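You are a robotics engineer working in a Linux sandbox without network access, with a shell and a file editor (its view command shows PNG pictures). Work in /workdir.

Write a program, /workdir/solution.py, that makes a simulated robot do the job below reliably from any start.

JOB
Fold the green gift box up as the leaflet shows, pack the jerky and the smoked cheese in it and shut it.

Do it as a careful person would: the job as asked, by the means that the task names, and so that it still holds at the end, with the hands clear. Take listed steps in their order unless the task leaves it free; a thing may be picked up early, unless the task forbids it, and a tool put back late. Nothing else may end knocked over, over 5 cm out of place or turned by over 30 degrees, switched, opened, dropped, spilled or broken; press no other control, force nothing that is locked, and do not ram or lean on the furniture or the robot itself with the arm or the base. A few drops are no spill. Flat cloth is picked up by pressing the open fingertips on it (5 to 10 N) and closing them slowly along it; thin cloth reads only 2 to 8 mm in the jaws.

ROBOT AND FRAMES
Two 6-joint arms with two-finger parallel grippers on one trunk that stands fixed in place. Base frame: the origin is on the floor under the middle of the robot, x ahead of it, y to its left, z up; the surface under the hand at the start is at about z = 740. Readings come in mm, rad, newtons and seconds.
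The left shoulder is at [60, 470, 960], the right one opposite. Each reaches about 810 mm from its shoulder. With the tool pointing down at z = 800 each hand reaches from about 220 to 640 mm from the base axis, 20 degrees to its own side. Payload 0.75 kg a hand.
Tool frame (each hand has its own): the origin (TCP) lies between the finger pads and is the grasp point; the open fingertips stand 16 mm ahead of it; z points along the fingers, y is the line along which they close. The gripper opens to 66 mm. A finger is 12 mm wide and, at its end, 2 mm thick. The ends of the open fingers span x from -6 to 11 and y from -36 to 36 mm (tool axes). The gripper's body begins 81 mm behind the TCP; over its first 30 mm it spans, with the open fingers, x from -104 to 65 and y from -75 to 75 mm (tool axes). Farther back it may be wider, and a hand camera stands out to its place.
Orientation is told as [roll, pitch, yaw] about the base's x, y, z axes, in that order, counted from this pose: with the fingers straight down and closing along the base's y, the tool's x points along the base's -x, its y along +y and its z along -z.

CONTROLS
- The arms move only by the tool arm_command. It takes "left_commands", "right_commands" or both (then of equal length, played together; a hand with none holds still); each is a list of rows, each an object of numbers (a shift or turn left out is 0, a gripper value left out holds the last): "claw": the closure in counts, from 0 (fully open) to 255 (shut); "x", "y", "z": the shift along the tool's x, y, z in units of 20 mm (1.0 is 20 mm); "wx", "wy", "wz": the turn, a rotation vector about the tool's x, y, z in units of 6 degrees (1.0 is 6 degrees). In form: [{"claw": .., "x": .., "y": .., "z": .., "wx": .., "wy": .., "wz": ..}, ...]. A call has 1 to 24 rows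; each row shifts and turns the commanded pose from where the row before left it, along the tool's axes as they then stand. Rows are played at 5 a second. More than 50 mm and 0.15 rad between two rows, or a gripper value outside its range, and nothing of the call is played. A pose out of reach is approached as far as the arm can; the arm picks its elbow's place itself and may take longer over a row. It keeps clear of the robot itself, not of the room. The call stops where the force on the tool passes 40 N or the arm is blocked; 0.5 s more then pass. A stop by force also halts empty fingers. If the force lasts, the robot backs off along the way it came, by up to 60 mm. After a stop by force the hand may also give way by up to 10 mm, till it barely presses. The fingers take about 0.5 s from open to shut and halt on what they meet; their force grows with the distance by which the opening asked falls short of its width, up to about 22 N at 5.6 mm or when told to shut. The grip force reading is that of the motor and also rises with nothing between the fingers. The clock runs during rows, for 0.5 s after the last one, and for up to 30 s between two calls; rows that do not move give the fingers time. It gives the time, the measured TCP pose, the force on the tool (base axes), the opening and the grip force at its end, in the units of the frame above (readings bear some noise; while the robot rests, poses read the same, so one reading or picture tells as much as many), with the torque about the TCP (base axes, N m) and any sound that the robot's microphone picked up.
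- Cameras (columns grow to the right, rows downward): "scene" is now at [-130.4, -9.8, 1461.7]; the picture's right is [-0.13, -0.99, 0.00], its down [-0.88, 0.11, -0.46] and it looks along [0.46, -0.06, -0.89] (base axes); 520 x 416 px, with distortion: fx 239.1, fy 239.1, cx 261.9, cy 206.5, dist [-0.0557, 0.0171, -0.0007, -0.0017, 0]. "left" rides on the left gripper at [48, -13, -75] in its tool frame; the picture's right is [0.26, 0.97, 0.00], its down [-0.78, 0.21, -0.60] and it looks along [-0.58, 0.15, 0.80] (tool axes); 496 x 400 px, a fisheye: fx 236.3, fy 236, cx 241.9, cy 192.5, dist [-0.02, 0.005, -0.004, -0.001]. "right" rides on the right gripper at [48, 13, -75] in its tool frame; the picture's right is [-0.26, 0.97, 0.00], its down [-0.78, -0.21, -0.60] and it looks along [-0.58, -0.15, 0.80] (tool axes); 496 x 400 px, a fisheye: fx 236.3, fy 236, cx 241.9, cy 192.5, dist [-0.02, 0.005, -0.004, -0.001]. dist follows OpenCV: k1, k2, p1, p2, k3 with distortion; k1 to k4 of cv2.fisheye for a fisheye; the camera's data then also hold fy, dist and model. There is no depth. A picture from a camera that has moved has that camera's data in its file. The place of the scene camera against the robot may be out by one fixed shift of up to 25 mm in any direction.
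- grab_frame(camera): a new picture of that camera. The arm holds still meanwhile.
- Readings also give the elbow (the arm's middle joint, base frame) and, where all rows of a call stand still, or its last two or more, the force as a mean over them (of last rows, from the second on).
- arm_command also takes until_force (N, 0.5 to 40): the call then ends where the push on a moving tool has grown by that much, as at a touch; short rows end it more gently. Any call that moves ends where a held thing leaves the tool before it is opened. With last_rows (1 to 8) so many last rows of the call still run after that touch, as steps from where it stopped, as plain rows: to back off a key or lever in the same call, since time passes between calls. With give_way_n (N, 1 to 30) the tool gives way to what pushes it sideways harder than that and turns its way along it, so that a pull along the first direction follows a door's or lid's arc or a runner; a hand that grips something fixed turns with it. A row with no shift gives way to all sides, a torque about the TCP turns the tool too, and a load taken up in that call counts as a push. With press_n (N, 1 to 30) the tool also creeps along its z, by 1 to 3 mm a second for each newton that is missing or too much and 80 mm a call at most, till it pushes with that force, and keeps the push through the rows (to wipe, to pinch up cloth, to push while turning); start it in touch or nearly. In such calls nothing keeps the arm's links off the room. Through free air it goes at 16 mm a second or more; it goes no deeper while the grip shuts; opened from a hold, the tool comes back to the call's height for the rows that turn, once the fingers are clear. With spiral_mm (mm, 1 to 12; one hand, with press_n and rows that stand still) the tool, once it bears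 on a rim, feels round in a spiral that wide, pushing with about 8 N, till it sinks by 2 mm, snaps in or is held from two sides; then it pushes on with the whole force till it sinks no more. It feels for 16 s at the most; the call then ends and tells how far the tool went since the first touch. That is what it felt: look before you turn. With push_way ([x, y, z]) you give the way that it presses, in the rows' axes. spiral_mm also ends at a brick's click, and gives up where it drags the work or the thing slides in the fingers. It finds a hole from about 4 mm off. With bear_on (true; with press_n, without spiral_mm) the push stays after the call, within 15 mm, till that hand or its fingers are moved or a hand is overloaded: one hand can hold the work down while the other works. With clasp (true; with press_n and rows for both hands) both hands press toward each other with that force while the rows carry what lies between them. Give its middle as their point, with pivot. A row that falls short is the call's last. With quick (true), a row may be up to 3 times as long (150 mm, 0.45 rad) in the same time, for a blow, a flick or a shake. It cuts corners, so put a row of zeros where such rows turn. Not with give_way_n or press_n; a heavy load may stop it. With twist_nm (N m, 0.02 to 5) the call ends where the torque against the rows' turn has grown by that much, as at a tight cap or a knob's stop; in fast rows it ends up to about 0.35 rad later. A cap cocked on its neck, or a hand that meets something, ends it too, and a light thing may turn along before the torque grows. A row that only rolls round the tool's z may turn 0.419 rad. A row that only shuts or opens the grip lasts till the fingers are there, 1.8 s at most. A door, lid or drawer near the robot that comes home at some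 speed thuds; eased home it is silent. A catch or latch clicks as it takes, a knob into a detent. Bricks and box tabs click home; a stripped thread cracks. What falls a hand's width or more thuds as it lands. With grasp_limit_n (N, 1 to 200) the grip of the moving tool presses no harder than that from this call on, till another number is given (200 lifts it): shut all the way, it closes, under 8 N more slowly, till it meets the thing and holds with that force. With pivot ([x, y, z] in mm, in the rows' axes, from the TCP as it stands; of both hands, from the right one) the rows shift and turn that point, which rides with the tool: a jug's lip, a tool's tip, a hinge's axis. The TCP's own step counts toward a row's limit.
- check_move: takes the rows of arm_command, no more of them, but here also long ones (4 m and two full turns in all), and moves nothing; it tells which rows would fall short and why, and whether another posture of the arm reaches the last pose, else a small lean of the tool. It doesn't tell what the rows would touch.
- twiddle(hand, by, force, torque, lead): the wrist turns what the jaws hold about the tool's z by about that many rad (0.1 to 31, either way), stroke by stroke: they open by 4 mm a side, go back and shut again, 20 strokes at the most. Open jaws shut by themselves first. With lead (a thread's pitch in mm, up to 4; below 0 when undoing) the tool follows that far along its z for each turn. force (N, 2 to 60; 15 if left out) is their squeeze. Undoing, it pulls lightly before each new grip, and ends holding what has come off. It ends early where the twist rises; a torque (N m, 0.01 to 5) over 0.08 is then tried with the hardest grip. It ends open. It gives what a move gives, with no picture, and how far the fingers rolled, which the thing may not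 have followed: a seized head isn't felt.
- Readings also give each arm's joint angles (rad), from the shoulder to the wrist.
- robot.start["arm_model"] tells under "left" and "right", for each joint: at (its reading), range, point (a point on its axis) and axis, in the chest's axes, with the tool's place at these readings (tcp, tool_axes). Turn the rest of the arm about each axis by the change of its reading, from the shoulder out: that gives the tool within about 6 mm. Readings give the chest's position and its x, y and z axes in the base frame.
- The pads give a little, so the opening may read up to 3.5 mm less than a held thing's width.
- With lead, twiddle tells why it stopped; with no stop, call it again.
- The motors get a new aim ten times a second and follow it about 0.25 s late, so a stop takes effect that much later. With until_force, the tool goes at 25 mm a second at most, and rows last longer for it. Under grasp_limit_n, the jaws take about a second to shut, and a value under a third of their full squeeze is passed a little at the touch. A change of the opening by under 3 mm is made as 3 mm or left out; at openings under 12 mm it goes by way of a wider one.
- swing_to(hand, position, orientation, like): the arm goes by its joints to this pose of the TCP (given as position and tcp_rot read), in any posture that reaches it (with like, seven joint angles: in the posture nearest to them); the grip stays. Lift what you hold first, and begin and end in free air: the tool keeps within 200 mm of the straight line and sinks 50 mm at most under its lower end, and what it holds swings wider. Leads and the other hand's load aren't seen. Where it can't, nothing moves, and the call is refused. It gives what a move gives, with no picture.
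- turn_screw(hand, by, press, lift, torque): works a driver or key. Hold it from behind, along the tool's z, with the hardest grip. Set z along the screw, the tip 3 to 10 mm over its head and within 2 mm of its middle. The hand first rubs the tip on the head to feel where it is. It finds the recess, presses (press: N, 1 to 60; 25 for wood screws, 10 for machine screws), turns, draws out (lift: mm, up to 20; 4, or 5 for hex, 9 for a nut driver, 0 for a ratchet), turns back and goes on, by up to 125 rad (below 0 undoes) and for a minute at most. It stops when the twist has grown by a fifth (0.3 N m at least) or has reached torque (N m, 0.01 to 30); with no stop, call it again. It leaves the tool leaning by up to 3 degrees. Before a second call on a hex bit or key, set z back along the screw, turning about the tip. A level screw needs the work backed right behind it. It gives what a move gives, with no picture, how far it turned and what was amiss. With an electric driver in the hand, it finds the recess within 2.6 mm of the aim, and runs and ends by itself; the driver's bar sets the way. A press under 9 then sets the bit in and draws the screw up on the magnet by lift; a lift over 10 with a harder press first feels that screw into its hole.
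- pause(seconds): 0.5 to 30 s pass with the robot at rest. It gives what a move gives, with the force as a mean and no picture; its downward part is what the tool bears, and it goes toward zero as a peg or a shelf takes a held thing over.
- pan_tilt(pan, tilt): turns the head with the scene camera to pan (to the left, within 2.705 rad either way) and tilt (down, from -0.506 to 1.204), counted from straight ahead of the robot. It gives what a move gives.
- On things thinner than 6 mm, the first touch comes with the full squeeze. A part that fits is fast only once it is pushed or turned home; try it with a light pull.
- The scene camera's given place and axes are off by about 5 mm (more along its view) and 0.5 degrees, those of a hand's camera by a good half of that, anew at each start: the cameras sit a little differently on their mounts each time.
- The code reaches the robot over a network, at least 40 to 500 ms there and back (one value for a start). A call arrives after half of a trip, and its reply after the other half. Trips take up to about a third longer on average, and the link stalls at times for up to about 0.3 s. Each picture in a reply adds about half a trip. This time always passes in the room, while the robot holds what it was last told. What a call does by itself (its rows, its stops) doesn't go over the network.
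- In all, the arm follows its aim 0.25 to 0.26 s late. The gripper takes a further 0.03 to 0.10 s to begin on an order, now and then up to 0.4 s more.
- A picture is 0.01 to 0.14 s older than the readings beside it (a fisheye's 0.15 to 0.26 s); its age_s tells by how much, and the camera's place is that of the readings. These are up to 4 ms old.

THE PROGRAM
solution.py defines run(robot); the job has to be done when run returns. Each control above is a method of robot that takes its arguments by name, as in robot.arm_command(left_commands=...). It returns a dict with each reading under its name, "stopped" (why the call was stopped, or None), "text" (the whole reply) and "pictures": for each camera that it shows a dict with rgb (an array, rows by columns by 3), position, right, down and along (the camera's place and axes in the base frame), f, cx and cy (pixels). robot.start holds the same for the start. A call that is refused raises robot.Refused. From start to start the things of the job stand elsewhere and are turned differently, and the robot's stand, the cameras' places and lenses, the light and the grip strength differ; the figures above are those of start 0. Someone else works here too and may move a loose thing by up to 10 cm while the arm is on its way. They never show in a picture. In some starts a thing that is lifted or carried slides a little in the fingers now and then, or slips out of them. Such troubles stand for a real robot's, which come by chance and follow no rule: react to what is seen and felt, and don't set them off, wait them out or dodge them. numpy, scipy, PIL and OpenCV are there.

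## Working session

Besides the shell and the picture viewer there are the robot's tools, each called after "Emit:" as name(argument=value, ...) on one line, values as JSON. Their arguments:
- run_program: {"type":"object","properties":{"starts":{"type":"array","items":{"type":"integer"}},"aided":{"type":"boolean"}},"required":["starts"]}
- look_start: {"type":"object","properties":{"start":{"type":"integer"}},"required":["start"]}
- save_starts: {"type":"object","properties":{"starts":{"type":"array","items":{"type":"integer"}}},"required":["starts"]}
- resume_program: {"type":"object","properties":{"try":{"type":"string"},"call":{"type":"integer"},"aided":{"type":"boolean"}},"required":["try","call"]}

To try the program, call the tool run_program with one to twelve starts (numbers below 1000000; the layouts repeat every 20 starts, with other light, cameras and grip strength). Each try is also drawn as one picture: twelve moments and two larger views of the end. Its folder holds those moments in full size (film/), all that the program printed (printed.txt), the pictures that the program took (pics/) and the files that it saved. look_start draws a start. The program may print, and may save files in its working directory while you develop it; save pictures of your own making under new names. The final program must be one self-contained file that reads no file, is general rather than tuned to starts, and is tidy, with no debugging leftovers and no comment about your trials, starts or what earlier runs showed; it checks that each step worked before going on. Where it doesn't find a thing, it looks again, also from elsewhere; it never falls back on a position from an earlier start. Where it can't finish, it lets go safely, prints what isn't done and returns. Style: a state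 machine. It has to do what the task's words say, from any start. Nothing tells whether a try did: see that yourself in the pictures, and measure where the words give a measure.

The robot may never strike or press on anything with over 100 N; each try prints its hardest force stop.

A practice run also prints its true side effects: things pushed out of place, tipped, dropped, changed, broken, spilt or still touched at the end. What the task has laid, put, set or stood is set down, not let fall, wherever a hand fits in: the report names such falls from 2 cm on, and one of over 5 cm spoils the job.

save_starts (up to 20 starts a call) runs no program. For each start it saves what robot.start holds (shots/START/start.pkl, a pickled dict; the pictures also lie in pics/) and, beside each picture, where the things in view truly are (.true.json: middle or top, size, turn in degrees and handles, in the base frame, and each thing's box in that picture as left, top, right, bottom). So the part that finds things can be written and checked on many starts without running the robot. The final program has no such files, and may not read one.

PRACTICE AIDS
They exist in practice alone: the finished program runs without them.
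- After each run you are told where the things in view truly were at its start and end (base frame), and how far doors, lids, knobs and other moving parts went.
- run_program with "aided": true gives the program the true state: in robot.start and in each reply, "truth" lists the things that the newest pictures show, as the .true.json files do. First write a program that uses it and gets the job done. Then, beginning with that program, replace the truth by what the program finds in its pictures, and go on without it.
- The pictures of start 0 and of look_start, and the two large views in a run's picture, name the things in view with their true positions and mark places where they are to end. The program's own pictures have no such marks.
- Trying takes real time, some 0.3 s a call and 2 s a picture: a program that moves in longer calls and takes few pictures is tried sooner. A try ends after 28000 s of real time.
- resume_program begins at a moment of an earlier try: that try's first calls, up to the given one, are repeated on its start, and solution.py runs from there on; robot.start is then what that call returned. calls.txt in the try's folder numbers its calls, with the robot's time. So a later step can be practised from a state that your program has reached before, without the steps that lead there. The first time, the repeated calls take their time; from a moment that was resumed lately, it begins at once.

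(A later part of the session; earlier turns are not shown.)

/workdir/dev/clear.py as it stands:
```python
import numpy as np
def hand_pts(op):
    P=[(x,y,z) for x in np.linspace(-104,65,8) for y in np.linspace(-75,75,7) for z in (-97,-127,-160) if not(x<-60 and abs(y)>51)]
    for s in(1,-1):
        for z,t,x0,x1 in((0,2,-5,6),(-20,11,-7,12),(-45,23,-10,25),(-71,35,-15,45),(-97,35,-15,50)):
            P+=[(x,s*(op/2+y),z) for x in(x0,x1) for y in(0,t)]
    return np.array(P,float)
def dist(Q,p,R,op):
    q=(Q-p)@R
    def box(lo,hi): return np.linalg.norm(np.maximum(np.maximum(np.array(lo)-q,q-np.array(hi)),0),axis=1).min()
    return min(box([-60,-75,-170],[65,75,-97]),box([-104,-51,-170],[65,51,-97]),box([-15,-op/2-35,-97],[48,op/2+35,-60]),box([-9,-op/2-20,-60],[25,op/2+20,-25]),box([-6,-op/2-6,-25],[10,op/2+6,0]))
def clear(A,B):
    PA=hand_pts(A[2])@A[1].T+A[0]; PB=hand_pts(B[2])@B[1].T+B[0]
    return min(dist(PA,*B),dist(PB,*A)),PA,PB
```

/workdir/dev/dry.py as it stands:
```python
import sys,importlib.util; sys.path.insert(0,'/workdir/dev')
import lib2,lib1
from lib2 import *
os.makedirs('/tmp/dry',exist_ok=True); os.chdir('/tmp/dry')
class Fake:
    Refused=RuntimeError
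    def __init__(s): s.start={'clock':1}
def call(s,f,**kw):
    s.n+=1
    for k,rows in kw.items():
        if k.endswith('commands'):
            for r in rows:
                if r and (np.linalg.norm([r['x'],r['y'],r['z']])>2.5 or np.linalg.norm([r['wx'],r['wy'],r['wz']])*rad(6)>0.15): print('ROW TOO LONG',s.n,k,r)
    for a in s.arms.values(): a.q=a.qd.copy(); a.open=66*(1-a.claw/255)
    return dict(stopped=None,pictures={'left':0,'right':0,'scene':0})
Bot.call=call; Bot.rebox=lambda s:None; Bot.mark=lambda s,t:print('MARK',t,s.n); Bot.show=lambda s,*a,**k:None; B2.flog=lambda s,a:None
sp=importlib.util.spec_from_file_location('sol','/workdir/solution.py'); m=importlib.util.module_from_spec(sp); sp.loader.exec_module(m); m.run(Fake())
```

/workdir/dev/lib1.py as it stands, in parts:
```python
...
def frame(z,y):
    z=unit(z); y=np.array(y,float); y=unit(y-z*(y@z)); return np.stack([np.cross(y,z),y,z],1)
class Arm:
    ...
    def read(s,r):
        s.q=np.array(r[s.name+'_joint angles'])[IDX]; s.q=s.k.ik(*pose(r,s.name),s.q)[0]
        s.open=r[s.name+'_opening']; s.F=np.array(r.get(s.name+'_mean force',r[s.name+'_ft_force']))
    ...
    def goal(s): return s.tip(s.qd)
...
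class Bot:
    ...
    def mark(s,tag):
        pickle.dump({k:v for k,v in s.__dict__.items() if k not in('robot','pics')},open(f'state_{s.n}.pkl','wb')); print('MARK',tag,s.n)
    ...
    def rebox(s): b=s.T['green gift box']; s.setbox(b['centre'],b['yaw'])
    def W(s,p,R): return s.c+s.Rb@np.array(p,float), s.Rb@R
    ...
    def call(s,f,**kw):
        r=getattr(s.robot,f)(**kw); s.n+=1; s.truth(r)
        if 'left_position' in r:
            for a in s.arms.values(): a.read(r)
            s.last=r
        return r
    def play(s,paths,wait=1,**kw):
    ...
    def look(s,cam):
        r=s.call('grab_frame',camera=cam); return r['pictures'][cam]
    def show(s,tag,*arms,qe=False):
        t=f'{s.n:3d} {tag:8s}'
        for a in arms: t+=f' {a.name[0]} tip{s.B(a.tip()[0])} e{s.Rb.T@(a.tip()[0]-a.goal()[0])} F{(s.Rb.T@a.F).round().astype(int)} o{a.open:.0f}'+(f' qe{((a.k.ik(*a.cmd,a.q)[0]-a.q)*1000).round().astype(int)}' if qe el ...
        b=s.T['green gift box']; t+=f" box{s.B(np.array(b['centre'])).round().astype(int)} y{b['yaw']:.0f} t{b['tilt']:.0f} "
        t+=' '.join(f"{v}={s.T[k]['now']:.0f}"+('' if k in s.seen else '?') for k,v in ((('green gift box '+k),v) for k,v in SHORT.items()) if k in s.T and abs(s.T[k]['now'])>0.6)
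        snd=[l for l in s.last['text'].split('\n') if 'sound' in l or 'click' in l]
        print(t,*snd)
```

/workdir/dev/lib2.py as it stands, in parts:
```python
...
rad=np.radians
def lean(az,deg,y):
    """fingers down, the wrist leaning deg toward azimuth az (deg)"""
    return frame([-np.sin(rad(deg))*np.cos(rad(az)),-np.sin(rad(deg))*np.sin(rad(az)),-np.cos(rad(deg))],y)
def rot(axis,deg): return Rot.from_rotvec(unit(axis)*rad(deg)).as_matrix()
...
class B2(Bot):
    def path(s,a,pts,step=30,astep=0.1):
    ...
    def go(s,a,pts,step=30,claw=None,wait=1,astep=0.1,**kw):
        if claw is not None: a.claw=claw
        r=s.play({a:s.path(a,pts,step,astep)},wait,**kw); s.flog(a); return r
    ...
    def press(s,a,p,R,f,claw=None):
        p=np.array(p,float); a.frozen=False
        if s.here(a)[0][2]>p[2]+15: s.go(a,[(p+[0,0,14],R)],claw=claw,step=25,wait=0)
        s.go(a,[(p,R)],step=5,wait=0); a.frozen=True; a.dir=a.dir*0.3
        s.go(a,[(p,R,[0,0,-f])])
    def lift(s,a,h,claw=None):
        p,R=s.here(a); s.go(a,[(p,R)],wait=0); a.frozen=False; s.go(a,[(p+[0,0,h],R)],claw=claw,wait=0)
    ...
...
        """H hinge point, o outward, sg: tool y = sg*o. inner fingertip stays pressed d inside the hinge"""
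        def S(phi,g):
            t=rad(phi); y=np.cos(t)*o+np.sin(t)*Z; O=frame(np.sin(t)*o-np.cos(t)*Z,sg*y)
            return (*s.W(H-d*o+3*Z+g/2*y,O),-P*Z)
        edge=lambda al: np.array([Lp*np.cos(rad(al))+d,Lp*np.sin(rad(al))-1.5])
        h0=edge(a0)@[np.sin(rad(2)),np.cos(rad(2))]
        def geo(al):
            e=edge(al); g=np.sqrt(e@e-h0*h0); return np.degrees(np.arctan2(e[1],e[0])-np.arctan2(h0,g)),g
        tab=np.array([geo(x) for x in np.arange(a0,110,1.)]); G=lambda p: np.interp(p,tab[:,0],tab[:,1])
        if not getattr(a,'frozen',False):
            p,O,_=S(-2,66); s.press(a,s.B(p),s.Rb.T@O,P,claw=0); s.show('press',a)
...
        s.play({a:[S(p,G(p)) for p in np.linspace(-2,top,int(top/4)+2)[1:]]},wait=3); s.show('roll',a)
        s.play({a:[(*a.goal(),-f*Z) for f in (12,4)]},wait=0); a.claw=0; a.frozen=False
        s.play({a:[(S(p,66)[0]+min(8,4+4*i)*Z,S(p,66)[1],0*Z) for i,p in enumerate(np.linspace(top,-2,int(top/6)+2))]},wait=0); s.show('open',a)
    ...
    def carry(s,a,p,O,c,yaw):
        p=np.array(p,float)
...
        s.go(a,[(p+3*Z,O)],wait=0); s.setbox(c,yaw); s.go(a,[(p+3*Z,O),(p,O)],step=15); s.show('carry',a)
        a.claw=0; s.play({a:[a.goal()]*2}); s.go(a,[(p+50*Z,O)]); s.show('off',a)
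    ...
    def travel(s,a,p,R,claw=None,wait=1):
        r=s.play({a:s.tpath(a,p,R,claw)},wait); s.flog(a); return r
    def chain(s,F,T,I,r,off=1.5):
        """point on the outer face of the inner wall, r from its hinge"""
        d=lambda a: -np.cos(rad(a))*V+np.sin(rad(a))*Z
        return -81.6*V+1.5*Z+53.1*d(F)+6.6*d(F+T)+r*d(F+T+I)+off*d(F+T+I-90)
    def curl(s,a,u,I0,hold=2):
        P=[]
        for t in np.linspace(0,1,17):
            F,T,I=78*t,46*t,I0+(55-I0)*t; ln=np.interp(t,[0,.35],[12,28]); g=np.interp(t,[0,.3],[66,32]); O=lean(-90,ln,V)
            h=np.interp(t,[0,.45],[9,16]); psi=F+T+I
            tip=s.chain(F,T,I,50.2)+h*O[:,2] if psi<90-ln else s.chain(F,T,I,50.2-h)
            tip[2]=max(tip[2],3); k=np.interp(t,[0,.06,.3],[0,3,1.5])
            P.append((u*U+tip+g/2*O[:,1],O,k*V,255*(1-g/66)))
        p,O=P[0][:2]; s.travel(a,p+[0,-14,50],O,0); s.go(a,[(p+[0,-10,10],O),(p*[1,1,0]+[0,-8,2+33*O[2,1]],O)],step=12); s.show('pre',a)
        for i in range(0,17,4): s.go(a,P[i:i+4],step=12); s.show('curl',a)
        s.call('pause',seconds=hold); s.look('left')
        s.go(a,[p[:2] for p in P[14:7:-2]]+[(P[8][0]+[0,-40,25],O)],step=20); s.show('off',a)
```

```bash
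cd /workdir
python3 - <<'E'
s=open('/workdir/dev/lib2.py').read()
s=s.replace("s.play({a:[(*a.goal(),-f*Z) for f in (12,4)]},wait=0); a.claw=0; a.frozen=False","a.claw=0; s.play({a:[(*a.goal(),-f*Z) for f in (12,4)]},wait=0); a.frozen=False")
s=s[:s.index("    def curl(")]+'''    def raise_front(s,a,u,hold=2):
        O=lean(-90,14,V); y=O[:,1]; W=lambda v,z,f=0: (np.array([u,v,z])+33*y,O,f*V)
        s.travel(a,*W(-212,55)[:2],0); s.go(a,[W(-205,14),W(-202,1)],step=10); s.show('pre',a)
        s.go(a,[W(-190,2,2),W(-187,14,3),W(-181,30,2)],step=6); s.show('raise',a)
        O=lean(-90,28,V); y=O[:,1]
        s.go(a,[W(-160,52,1.5),W(-130,66,1.5),W(-96,68,2)],step=12); s.call('pause',seconds=hold); s.show('raise',a)
        s.go(a,[W(-140,62),W(-190,60)],step=20); s.show('off',a)
    def rollover(s,a,u,pitch=0,r=38):
        K=np.array([(22,8,8,32),(38,13,13,34),(54,18,18,36),(62,30,30,38),(76,37,37,42),(86,45,47,30),(87,58,60,22),(88,72,74,14),(89,84,84,6),(90,88,88,0)],float)
        P=[]
        for t in np.arange(0,len(K)-0.99,1/3):
            F,T,I,ln=[np.interp(t,range(len(K)),c) for c in K.T]; O=lean(-90,ln,V); y=O[:,1]; O=rot(y,-pitch)@O
            A=s.chain(F,T,I,r); n=-np.sin(rad(F))*V-np.cos(rad(F))*Z
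            g=(1.5-(A+81.6*V-1.5*Z)@n)/(-y@n); g=np.interp(t,[1,2.5,3.3,4],[0,45,52,g]) if t<4 else g
            P.append((u*U+A-g/2*y,O,np.interp(t,[0,1,4,5],[0,1.5,1.5,0])*V,255*(1-g/66)))
        s.travel(a,P[0][0]+[0,-25,10],P[0][1],255); s.go(a,P[:1]); s.show('pre',a)
        for i in range(1,len(P),3):
            s.go(a,P[i:i+3],step=12); s.show('over',a)
            if i in(13,19): s.look('left')
        a.claw=255; s.play({a:[a.goal()]*4},grasp_limit_n=200); s.show('squeeze',a); s.look('left')
        a.claw=100; s.play({a:[a.goal()]*3}); s.show('open',a); s.lift(a,60); s.show('off',a)
'''
open('/workdir/dev/lib2.py','w').write(s)
s=open('/workdir/dev/lib1.py').read()
s=s.replace("if k in s.T and abs(s.T[k]['now'])>0.6)","if k in s.T and abs(s.T[k]['now'])>1.5 and (v in getattr(s,'watch',v)))")
open('/workdir/dev/lib1.py','w').write(s)
E
cat > solution.py <<'E'
import sys; sys.path.insert(0,'/workdir/dev')
from lib2 import *
def run(robot):
    b=B2(robot,pickle.load(open('/workdir/dev/cal0.pkl','rb'))); L,R=b.L,b.R; b.watch='Ls Rs LFe RFe F T I'.split()
    Hl=lean(90,28,U); H=np.array([12,-141.3,0])
    b.travel(R,[0,-340,110],lean(-90,15,V),0)
    b.carry(L,[-89,20,28],frame(-Z,U),[335,132],0); b.rebox()
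    b.travel(L,H+[0,-26,90],frame(-Z,V),0)
    b.stroke(L,H,-V,50.2,-1,0,30,P=18,d=5); b.rebox(); b.stroke(L,H,-V,50.2,-1,10,30,P=18,d=5); b.lift(L,80); b.rebox()
    b.travel(L,[0,55,80],Hl,255); b.press(L,[0,55,6],Hl,18); b.show('hold',L); b.rebox(); b.mark('hold')
    b.raise_front(R,10); b.mark('raised')
    b.rollover(R,0); b.look('left'); b.mark('rolled')
E
python3 dev/dry.py
```

```text
CLEAR call 120 hands 10 table 99
CLEAR call 121 hands 7 table 99
CLEAR call 122 hands 9 table 96
CLEAR call 123 hands 9 table 96
CLEAR call 124 hands 11 table 96
CLEAR call 127 hands 10 table 70
CLEAR call 128 hands 9 table 96
CLEAR call 129 hands 9 table 96
CLEAR call 130 hands 11 table 96
CLEAR call 133 hands 10 table 70
CLEAR call 134 hands 10 table 99
CLEAR call 135 hands 4 table 99
CLEAR call 136 hands 16 table 99
MARK hold 139
MARK raised 145
CLEAR call 158 hands 11 table 61
CLEAR call 159 hands 11 table 61
CLEAR call 161 hands 11 table 61
CLEAR call 162 hands 11 table 61
CLEAR call 163 hands 11 table 61
MARK rolled 164
```

```bash
cd /workdir && ls dev runs && cat solution.py
```

```text
dev:
__pycache__
an1.py
an2.py
an3.py
an4.py
an5.py
an6.py
an7.py
cal0.pkl
cal0.py
cam.py
clear.py
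dry.py
geo.py
lib0.py
lib1.py
lib2.py
mont.py
resume.txt
s1.py
stage_sides_ears.py

runs:
002_start19
003_start19
004_start0
005_start0
006_start0
007_start0
008_start0
009_start0
010_start0
011_start0
012_start0
013_start0
014_start0
015_start0
016_start0
017_start0
018_start0
019_start0
020_start0
021_start0
022_start0
023_start0
import sys; sys.path.insert(0,'/workdir/dev')
from lib2 import *
def run(robot):
    b=B2(robot,pickle.load(open('/workdir/dev/cal0.pkl','rb'))); L,R=b.L,b.R; b.watch='Ls Rs LFe RFe F T I'.split()
    Hl=lean(90,28,U); H=np.array([12,-141.3,0])
    b.travel(R,[0,-340,110],lean(-90,15,V),0)
    b.carry(L,[-89,20,28],frame(-Z,U),[335,132],0); b.rebox()
    b.travel(L,H+[0,-26,90],frame(-Z,V),0)
    b.stroke(L,H,-V,50.2,-1,0,30,P=18,d=5); b.rebox(); b.stroke(L,H,-V,50.2,-1,10,30,P=18,d=5); b.lift(L,80); b.rebox()
    b.travel(L,[0,55,80],Hl,255); b.press(L,[0,55,6],Hl,18); b.show('hold',L); b.rebox(); b.mark('hold')
    b.raise_front(R,10); b.mark('raised')
    b.rollover(R,0); b.look('left'); b.mark('rolled')
```

```bash
cd /workdir && cat dev/lib0.py dev/lib1.py
```

```text
import numpy as np, os, sys, json, pickle
from scipy.spatial.transform import Rotation as Rot
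R0=np.diag([-1.,1,-1])
def pose(r,h):
    return np.array(r[h+'_position'],float), Rot.from_euler('xyz',r[h+'_tcp_rot']).as_matrix()@R0
def ori(r,p,y): return Rot.from_euler('xyz',[r,p,y],degrees=True).as_matrix()@R0
def rows_to(p0,R0_,p1,R1,step=40,astep=0.13):
    rv=Rot.from_matrix(R0_.T@R1).as_rotvec()
    n=int(max(1,np.ceil(np.linalg.norm(p1-p0)/step),np.ceil(np.linalg.norm(rv)/astep)))
    rows=[];R=R0_.copy()
    for i in range(n):
        d=R.T@(p1-p0)/n/20; w=np.degrees(rv/n)/6
        rows.append(dict(x=d[0],y=d[1],z=d[2],wx=w[0],wy=w[1],wz=w[2]))
        R=R@Rot.from_rotvec(rv/n).as_matrix()
    return [{k:float(v) for k,v in r.items()} for r in rows]
IDX=[0,1,3,4,5,6]
class Kin:
    def __init__(s,m):
        s.at=np.array(m['at'])[IDX]; s.pt=np.array(m['point'])[IDX]+[0,0,960]; s.ax=np.array(m['axis'])[IDX]
        s.ax/=np.linalg.norm(s.ax,axis=1)[:,None]
        s.rng=np.array(m['range'])[IDX]; s.p=np.array(m['tcp'])+[0,0,960]
        U,_,V=np.linalg.svd(np.array(m['tool_axes']).T); s.R=U@V
    def fk(s,q,jac=False):
        R=np.eye(3);t=np.zeros(3);A=[];P=[]
        for a,p,d in zip(s.ax,s.pt,q-s.at):
            A.append(R@a);P.append(R@p+t)
            K=np.array([[0,-a[2],a[1]],[a[2],0,-a[0]],[-a[1],a[0],0]])
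            Q=np.eye(3)+np.sin(d)*K+(1-np.cos(d))*K@K
            t=t+R@(p-Q@p);R=R@Q
        p=R@s.p+t;R=R@s.R
        if not jac: return p,R
        A=np.array(A);P=np.array(P)
        return p,R,np.vstack([np.cross(A,p-P).T,A.T]),P
    def ik(s,p,R,q,it=60):
        q=np.array(q,float);W=np.array([1,1,1,200,200,200.])
        for i in range(it):
            p0,R0_,J,_=s.fk(q,True)
            e=np.r_[p-p0,Rot.from_matrix(R@R0_.T).as_rotvec()]*W
            if np.linalg.norm(e)<0.01:break
            J=J*W[:,None]
            d=np.linalg.solve(J.T@J+np.eye(6)*(4+np.linalg.norm(e)*10),J.T@e)
            q=np.clip(q+d/max(1,np.abs(d).max()/0.3),s.rng[:,0],s.rng[:,1])
        return q,np.linalg.norm(e)
from lib0 import *
from clear import clear
from scipy.spatial.transform import Slerp
np.set_printoptions(precision=1,suppress=True,linewidth=200)
KP=np.array([43,265,227,78,37,10.4])
FRIC=np.array([4,11.5,9,2,2,4])*1e-3
SHORT={'left side':'Ls','right side':'Rs','left front ear':'LFe','right front ear':'RFe','left back ear':'LBe','right back ear':'RBe','front wall':'F','wall top':'T','inner wall':'I','back wall':'B','lid':'Lid','left lid wing':'Lw','right lid wing':'Rw','lid flap':'Fl'}
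def unit(v): v=np.array(v,float); return v/np.linalg.norm(v)
def frame(z,y):
    z=unit(z); y=np.array(y,float); y=unit(y-z*(y@z)); return np.stack([np.cross(y,z),y,z],1)
class Arm:
    def __init__(s,name,r,model,cal):
        s.name=name; s.k=Kin(model); s.dq=cal[:6]; s.shift=cal[12:15]
        s.read(r); s.cmd=pose(r,name); s.qd=s.q.copy(); s.dir=np.zeros(6); s.bias=np.array([0,-5.5,0,0,0,0])*1e-3; s.claw=0; s.push=np.zeros(3)
    def read(s,r):
        s.q=np.array(r[s.name+'_joint angles'])[IDX]; s.q=s.k.ik(*pose(r,s.name),s.q)[0]
        s.open=r[s.name+'_opening']; s.F=np.array(r.get(s.name+'_mean force',r[s.name+'_ft_force']))
    def tip(s,q=None):
        p,R=s.k.fk((s.q if q is None else q)+s.dq); return p+s.shift+16*R[:,2],R
    def goal(s): return s.tip(s.qd)
    def row(s,p,R,push=None,claw=None):
        if push is not None: s.push=np.array(push,float)
        q,e=s.k.ik(p-16*R[:,2]-s.shift,R,s.qd+s.dq); q=q-s.dq
        if e>8: raise RuntimeError(f'UNREACH {s.name} {p} {e}')
        d=q-s.qd; s.qd=q
        if not getattr(s,'frozen',False): s.dir=np.clip(s.dir+d/0.0015,-1,1)
        return s.row_q(claw)
    def row_q(s,claw=None):
        p,R,J,_=s.k.fk(s.qd,True); Jt=(J[:3]+np.cross(J[3:].T,16*R[:,2]).T)/1000
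        p1,R1=s.k.fk(s.qd+s.bias+s.dir*FRIC+Jt.T@s.push/KP); p0,R0_=s.cmd
        d=R0_.T@(p1-p0); w=Rot.from_matrix(R0_.T@R1).as_rotvec(); k=max(1,np.linalg.norm(d)/49,np.linalg.norm(w)/0.148); d=d/k; w=w/k
        s.cmd=(p0+R0_@d,R0_@Rot.from_rotvec(w).as_matrix()); d=d/20; w=np.degrees(w)/6
        if claw is not None: s.claw=claw
        return dict(x=float(d[0]),y=float(d[1]),z=float(d[2]),wx=float(w[0]),wy=float(w[1]),wz=float(w[2]),claw=float(s.claw))
def line(a,b,step,astep=0.1):
    rv=Rot.from_matrix(a[1].T@b[1]).as_rotvec()
    n=int(max(1,np.ceil(np.linalg.norm(b[0]-a[0])/step),np.ceil(np.linalg.norm(rv)/astep)))
    return [(a[0]+(b[0]-a[0])*t,a[1]@Rot.from_rotvec(rv*t).as_matrix()) for t in np.arange(1,n+1)/n]
class Bot:
    def __init__(s,robot,cal=None):
        s.robot=robot; r=robot.start; s.n=0; s.T={}; s.pics=[]
        if 'arm_model' in r and r['clock']==0:
            s.arms={h:Arm(h,r,r['arm_model'][h],cal[h]) for h in('left','right')}; s.truth(r)
            b=s.T['green gift box']; s.setbox(b['centre'],b['yaw'])
        else:
            src=open('/workdir/dev/resume.txt').read().split()
            st=pickle.load(open(f'/workdir/runs/{src[0]}/state_{src[1]}.pkl','rb')); s.__dict__.update(st)
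        s.L=s.arms['left']; s.R=s.arms['right']
    def mark(s,tag):
        pickle.dump({k:v for k,v in s.__dict__.items() if k not in('robot','pics')},open(f'state_{s.n}.pkl','wb')); print('MARK',tag,s.n)
    def setbox(s,c,yaw): s.c=np.array([c[0],c[1],740.]); s.Rb=Rot.from_euler('z',yaw,degrees=True).as_matrix()
    def rebox(s): b=s.T['green gift box']; s.setbox(b['centre'],b['yaw'])
    def W(s,p,R): return s.c+s.Rb@np.array(p,float), s.Rb@R
    def B(s,p): return s.Rb.T@(p-s.c)
    def truth(s,r):
        for t in r.get('truth',[]): s.T[t['name']]=t
        s.seen=[t['name'] for t in r.get('truth',[])]
    def call(s,f,**kw):
        r=getattr(s.robot,f)(**kw); s.n+=1; s.truth(r)
        if 'left_position' in r:
            for a in s.arms.values(): a.read(r)
            s.last=r
        return r
    def play(s,paths,wait=1,**kw):
        n=max(len(p) for p in paths.values())
        for i in range(0,n,21):
            m=min(21,n-i); rows={}
            rows={a.name+'_commands':[] for a in paths}; worst=99; low=99
            for j in range(i,i+m):
                for a,P in paths.items(): rows[a.name+'_commands'].append(a.row(*P[j]) if j<len(P) else {})
                c,PA,PB=clear(*[(*a.goal(),66*(1-a.claw/255)) for a in s.arms.values()]); worst=min(worst,c); low=min(low,PA[:144,2].min()-740,PB[:144,2].min()-740)
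            if worst<20 or low<20: print(f'CLEAR call {s.n+1} hands {worst:.0f} table {low:.0f}')
            if i+m==n:
                for a in paths: rows[a.name+'_commands']+=[a.row_q() for _ in range(wait)]
            r=s.call('arm_command',**rows,**kw)
            if r['stopped']:
                print('STOP',r['stopped'])
                for a in s.arms.values(): a.cmd=pose(r,a.name); a.qd=a.q.copy(); a.dir*=0; a.push=np.zeros(3); a.frozen=False
                break
        return r
    def go(s,a,pts,step=30,claw=None,wait=1,**kw):
        cur=a.goal(); P=[]
        f0=a.push
        for p,R,*f in pts:
            nx=s.W(p,R); Q=line(cur,nx,step); cur=nx
            f1=s.Rb@np.array(f[0],float) if f else np.zeros(3)
            Q+=[Q[-1]]*int(max(0,np.ceil(np.linalg.norm(f1-f0)/2.5)-len(Q)))
            P+=[(p,R,f0+(f1-f0)*(i+1)/len(Q)) for i,(p,R) in enumerate(Q)]; f0=f1
        if claw is not None: a.claw=claw
        return s.play({a:P},wait,**kw)
    def trim(s,a,n=1):
        for i in range(n):
            s.call('pause',seconds=0.5)
            e=a.qd-a.q; a.bias+=e
            r=s.call('arm_command',**{a.name+'_commands':[a.row_q(),{},{}]})
    def look(s,cam):
        r=s.call('grab_frame',camera=cam); return r['pictures'][cam]
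    def show(s,tag,*arms,qe=False):
        t=f'{s.n:3d} {tag:8s}'
        for a in arms: t+=f' {a.name[0]} tip{s.B(a.tip()[0])} e{s.Rb.T@(a.tip()[0]-a.goal()[0])} F{(s.Rb.T@a.F).round().astype(int)} o{a.open:.0f}'+(f' qe{((a.k.ik(*a.cmd,a.q)[0]-a.q)*1000).round().astype(int)}' if qe else '')
        b=s.T['green gift box']; t+=f" box{s.B(np.array(b['centre'])).round().astype(int)} y{b['yaw']:.0f} t{b['tilt']:.0f} "
        t+=' '.join(f"{v}={s.T[k]['now']:.0f}"+('' if k in s.seen else '?') for k,v in ((('green gift box '+k),v) for k,v in SHORT.items()) if k in s.T and abs(s.T[k]['now'])>1.5 and (v in getattr(s,'watch',v)))
        snd=[l for l in s.last['text'].split('\n') if 'sound' in l or 'click' in l]
        print(t,*snd)
```

```bash
cd /workdir && cat dev/lib2.py dev/stage_sides_ears.py
```

```text
from lib1 import *
rad=np.radians
def lean(az,deg,y):
    """fingers down, the wrist leaning deg toward azimuth az (deg)"""
    return frame([-np.sin(rad(deg))*np.cos(rad(az)),-np.sin(rad(deg))*np.sin(rad(az)),-np.cos(rad(deg))],y)
def rot(axis,deg): return Rot.from_rotvec(unit(axis)*rad(deg)).as_matrix()
U,V,Z=np.eye(3)
class B2(Bot):
    def path(s,a,pts,step=30,astep=0.1):
        cur=a.goal(); P=[]; f0=a.push; c0=a.claw
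        for p,R,*f in pts:
            nx=s.W(p,R); Q=line(cur,nx,step,astep); cur=nx
            f1=s.Rb@np.array(f[0],float) if f and f[0] is not None else np.zeros(3)
            c1=f[1] if len(f)>1 else c0
            Q+=[Q[-1]]*int(max(0,np.ceil(np.linalg.norm(f1-f0)/4)-len(Q)))
            P+=[(p,R,f0+(f1-f0)*(i+1)/len(Q),c0+(c1-c0)*(i+1)/len(Q)) for i,(p,R) in enumerate(Q)]; f0=f1; c0=c1
        return P
    def go(s,a,pts,step=30,claw=None,wait=1,astep=0.1,**kw):
        if claw is not None: a.claw=claw
        r=s.play({a:s.path(a,pts,step,astep)},wait,**kw); s.flog(a); return r
    def both(s,l,r,step=30,wait=1,**kw):
        r=s.play({s.L:s.path(s.L,l,step),s.R:s.path(s.R,r,step)},wait,**kw); s.flog(s.L); s.flog(s.R); return r
    def flog(s,a):
        if not a.push.any() and s.B(a.tip()[0])[2]>12:
            with open('flog.txt','a') as f: print(a.name,*a.dir.round(2),*((a.k.ik(*a.cmd,a.q)[0]-a.q)*1000).round(1),*a.q.round(3),file=f)
    def here(s,a): p,R=a.goal(); return s.B(p),s.Rb.T@R
    def ang(s,k): return s.T['green gift box '+{v:k for k,v in SHORT.items()}[k]]['now']
    def press(s,a,p,R,f,claw=None):
        p=np.array(p,float); a.frozen=False
        if s.here(a)[0][2]>p[2]+15: s.go(a,[(p+[0,0,14],R)],claw=claw,step=25,wait=0)
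        s.go(a,[(p,R)],step=5,wait=0); a.frozen=True; a.dir=a.dir*0.3
        s.go(a,[(p,R,[0,0,-f])])
    def lift(s,a,h,claw=None):
        p,R=s.here(a); s.go(a,[(p,R)],wait=0); a.frozen=False; s.go(a,[(p+[0,0,h],R)],claw=claw,wait=0)
    def drag(s,c,yaw,f=10):
        L,R=s.L,s.R; pl=np.array([0,200,3.]); pr=np.array([0,-110,3.])
        Ol=s.Rb.T@frame(-Z,U); Or=s.Rb.T@lean(-110,25,-U)
        s.both([(pl+[0,0,60],Ol,None,255),(pl+[0,0,14],Ol)],[(pr+[0,0,60],Or,None,255),(pr+[0,0,14],Or)],step=40)
        s.both([(pl,Ol),(pl,Ol,-f*Z)],[(pr,Or),(pr,Or,-f*Z)],step=5); s.show('press',L,R)
        tl,tr=s.B(L.tip()[0]),s.B(R.tip()[0]); Wl,Wr=s.Rb@Ol,s.Rb@Or
        y0=np.degrees(np.arctan2(s.Rb[1,0],s.Rb[0,0])); c0=s.c.copy(); c=np.r_[c,740.]
        n=int(max(np.linalg.norm(c-c0),abs(rad(yaw-y0))*200)/12)+1; P={L:[],R:[]}
        for t in np.arange(1,n+1)/n:
            for a,p,O in((L,tl,Wl),(R,tr,Wr)):
                w=c0+(c-c0)*t+rot(Z,y0+(yaw-y0)*t)@p; d=w-(P[a][-1][0] if P[a] else a.goal()[0]); d[2]=0
                P[a].append((w,O,-f*Z+0.45*f*unit(d)))
        s.play(P); s.setbox(c,yaw); s.show('drag',L,R)
        s.both([(*s.here(L),-f*Z)],[(*s.here(R),-f*Z)],wait=0)
        s.both([s.here(L),(s.here(L)[0]+60*Z,s.here(L)[1])],[s.here(R),(s.here(R)[0]+60*Z,s.here(R)[1])]); s.show('up',L,R)
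    def stroke(s,a,H,o,Lp,sg,a0,top,P=20,d=7,tag=''):
        """H hinge point, o outward, sg: tool y = sg*o. inner fingertip stays pressed d inside the hinge"""
        def S(phi,g):
            t=rad(phi); y=np.cos(t)*o+np.sin(t)*Z; O=frame(np.sin(t)*o-np.cos(t)*Z,sg*y)
            return (*s.W(H-d*o+3*Z+g/2*y,O),-P*Z)
        edge=lambda al: np.array([Lp*np.cos(rad(al))+d,Lp*np.sin(rad(al))-1.5])
        h0=edge(a0)@[np.sin(rad(2)),np.cos(rad(2))]
        def geo(al):
            e=edge(al); g=np.sqrt(e@e-h0*h0); return np.degrees(np.arctan2(e[1],e[0])-np.arctan2(h0,g)),g
        tab=np.array([geo(x) for x in np.arange(a0,110,1.)]); G=lambda p: np.interp(p,tab[:,0],tab[:,1])
        if not getattr(a,'frozen',False):
            p,O,_=S(-2,66); s.press(a,s.B(p),s.Rb.T@O,P,claw=0); s.show('press',a)
        a.claw=255; s.play({a:[S(-2,g) for g in np.linspace(66,G(-2),4)[1:]]},wait=2,grasp_limit_n=10); s.show('close',a)
        s.play({a:[S(p,G(p)) for p in np.linspace(-2,top,int(top/4)+2)[1:]]},wait=3); s.show('roll',a)
        a.claw=0; s.play({a:[(*a.goal(),-f*Z) for f in (12,4)]},wait=0); a.frozen=False
        s.play({a:[(S(p,66)[0]+min(8,4+4*i)*Z,S(p,66)[1],0*Z) for i,p in enumerate(np.linspace(top,-2,int(top/6)+2))]},wait=0); s.show('open',a)
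    def sweep(s,a,H,o,Lp,sg,a0,hold=3):
        O=frame(-Z,sg*o)
        def P(al):
            t=rad(al); n=-np.sin(t)*o+np.cos(t)*Z; f=np.interp(al,[a0,a0+10,90,135],[1,3,3,5])
            if al<=90: p=(Lp*np.cos(t)+1.5)*o+max(3,Lp*np.sin(t)-16)*Z; F=-f*o
            else: p=(Lp-16)*(np.cos(t)*o+np.sin(t)*Z)+1.5*Z-1.5*n; F=f*n
            return (H+p-33*o,O,F)
        a.frozen=False
        s.go(a,[P(x) for x in np.linspace(a0,90,8)],step=10); s.show('sweep',a)
        s.go(a,[P(x) for x in np.linspace(100,140,5)],step=10); s.call('pause',seconds=hold); s.show('sweep',a)
        s.go(a,[P(x)[:2] for x in (120,100,80)]+[(H+(Lp*.45-33)*o+(Lp+15)*Z,O)],step=15); s.show('back',a)
    def carry(s,a,p,O,c,yaw):
        p=np.array(p,float)
        s.travel(a,p+50*Z,O,0); s.go(a,[(p,O)]); a.claw=255; s.play({a:[a.goal()]*4},grasp_limit_n=15); s.show('pinch',a)
        s.go(a,[(p+3*Z,O)],wait=0); s.setbox(c,yaw); s.go(a,[(p+3*Z,O),(p,O)],step=15); s.show('carry',a)
        a.claw=0; s.play({a:[a.goal()]*2}); s.go(a,[(p+50*Z,O)]); s.show('off',a)
    def ear(s,a,su,sv,hold=3):
        H=np.array([su*86.5,sv*78.3,28])
        def P(al,dz=0,du=0):
            e=np.cos(rad(al))*sv*V-np.sin(rad(al))*su*U; x=su*e
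            return (H+32*e+dz*Z+du*su*U,frame(-Z,np.cross(-Z,x)))
        s.travel(a,*P(0,50,5),100); s.go(a,[P(0,0,5)]); s.show('ear',a)
        a.claw=255; s.play({a:s.path(a,[P(0)])*4},grasp_limit_n=15); s.show('pinch',a)
        s.go(a,[P(x) for x in range(8,137,8)],astep=.142); s.call('pause',seconds=hold); s.show('turn',a)
        s.go(a,[P(x) for x in range(128,79,-8)],astep=.142,wait=0); a.claw=100; s.play({a:[a.goal()]*2}); s.go(a,[P(80,50)]); s.show('off',a)
    def solve(s,a,p,R):
        best=None
        for roll in (0,-2,2):
            d=p-a.k.pt[0]; q0=a.k.at.copy(); p0=a.k.p-a.k.pt[0]
            q0[0]+=(np.arctan2(d[1],d[0])-np.arctan2(p0[1],p0[0]))*a.k.ax[0][2]; q0[1:]=[0.3,1.3,0,1.5,roll]
            q0[1:3]=a.k.at[1:3]; q0[4]=a.k.at[4]
            q,e=a.k.ik(p-16*R[:,2]-a.shift,R,q0,100); c=e*10+abs(q[3])
            if best is None or c<best[0]: best=(c,q-a.dq,e)
        return best[1:]
    def tpath(s,a,p,R,claw=None):
        p,R=s.W(p,R); q1,e=s.solve(a,p,R); p0,R0_=a.goal()
        if e>1: print('NOIK',p,e)
        T=np.linspace(0,1,41); Rs=[a.tip(a.qd+(q1-a.qd)*t)[1] for t in T]
        ang=max(np.linalg.norm(Rot.from_matrix(A.T@B_).as_rotvec()) for A,B_ in zip(Rs,Rs[1:]))*40
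        n=int(max(ang/0.125,np.linalg.norm(p-p0)/40))+1
        return [(p0+(p-p0)*t,a.tip(a.qd+(q1-a.qd)*t)[1],np.zeros(3),a.claw if claw is None else claw) for t in np.arange(1,n+1)/n]
    def travel(s,a,p,R,claw=None,wait=1):
        r=s.play({a:s.tpath(a,p,R,claw)},wait); s.flog(a); return r
    def chain(s,F,T,I,r,off=1.5):
        """point on the outer face of the inner wall, r from its hinge"""
        d=lambda a: -np.cos(rad(a))*V+np.sin(rad(a))*Z
        return -81.6*V+1.5*Z+53.1*d(F)+6.6*d(F+T)+r*d(F+T+I)+off*d(F+T+I-90)
    def raise_front(s,a,u,hold=2):
        O=lean(-90,14,V); y=O[:,1]; W=lambda v,z,f=0: (np.array([u,v,z])+33*y,O,f*V)
        s.travel(a,*W(-212,55)[:2],0); s.go(a,[W(-205,14),W(-202,1)],step=10); s.show('pre',a)
        s.go(a,[W(-190,2,2),W(-187,14,3),W(-181,30,2)],step=6); s.show('raise',a)
        O=lean(-90,28,V); y=O[:,1]
        s.go(a,[W(-160,52,1.5),W(-130,66,1.5),W(-96,68,2)],step=12); s.call('pause',seconds=hold); s.show('raise',a)
        s.go(a,[W(-140,62),W(-190,60)],step=20); s.show('off',a)
    def rollover(s,a,u,pitch=0,r=38):
        K=np.array([(22,8,8,32),(38,13,13,34),(54,18,18,36),(62,30,30,38),(76,37,37,42),(86,45,47,30),(87,58,60,22),(88,72,74,14),(89,84,84,6),(90,88,88,0)],float)
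        P=[]
        for t in np.arange(0,len(K)-0.99,1/3):
            F,T,I,ln=[np.interp(t,range(len(K)),c) for c in K.T]; O=lean(-90,ln,V); y=O[:,1]; O=rot(y,-pitch)@O
            A=s.chain(F,T,I,r); n=-np.sin(rad(F))*V-np.cos(rad(F))*Z
            g=(1.5-(A+81.6*V-1.5*Z)@n)/(-y@n); g=np.interp(t,[1,2.5,3.3,4],[0,45,52,g]) if t<4 else g
            P.append((u*U+A-g/2*y,O,np.interp(t,[0,1,4,5],[0,1.5,1.5,0])*V,255*(1-g/66)))
        s.travel(a,P[0][0]+[0,-25,10],P[0][1],255); s.go(a,P[:1]); s.show('pre',a)
        for i in range(1,len(P),3):
            s.go(a,P[i:i+3],step=12); s.show('over',a)
            if i in(13,19): s.look('left')
        a.claw=255; s.play({a:[a.goal()]*4},grasp_limit_n=200); s.show('squeeze',a); s.look('left')
        a.claw=100; s.play({a:[a.goal()]*3}); s.show('open',a); s.lift(a,60); s.show('off',a)
import sys; sys.path.insert(0,'/workdir/dev')
from lib2 import *
def run(robot):
    b=B2(robot,pickle.load(open('/workdir/dev/cal0.pkl','rb'))); L,R=b.L,b.R
    Hd=lean(-100,35,V)
    su=-1; o=su*U; H=o*86.5+50*V; sg=-su
    b.travel(L,H+25*o+90*Z,frame(-Z,sg*o),0)
    b.travel(R,[0,-65,70],Hd); b.press(R,[0,-65,3],Hd,18); b.show('hold',R); b.rebox()
    b.stroke(L,H,o,53.2,sg,0,24); b.stroke(L,H,o,53.2,sg,11,38); b.mark('strokes')
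    b.sweep(L,H,o,53.2,sg,25); b.lift(R,60); b.rebox(); b.mark('side')
    b.travel(R,[0,-165,70],Hd); b.carry(L,[-89,30,28],frame(-Z,-U),[345,170],0); b.rebox(); b.mark('carried')
    for su in (1,-1):
        Hd=lean(-85,29,rot(Z,-su*42)@U); b.travel(R,[-su*65,-178,50],Hd); b.press(R,[-su*65,-178,3],Hd,18); b.show('hold',R)
        for sv in (-1,1): b.rebox(); b.ear(L,su,sv)
        b.lift(R,50); b.mark('ears')
    b.travel(L,[0,60,170],frame([0,-.2,-1],U),0); b.look('left')
```

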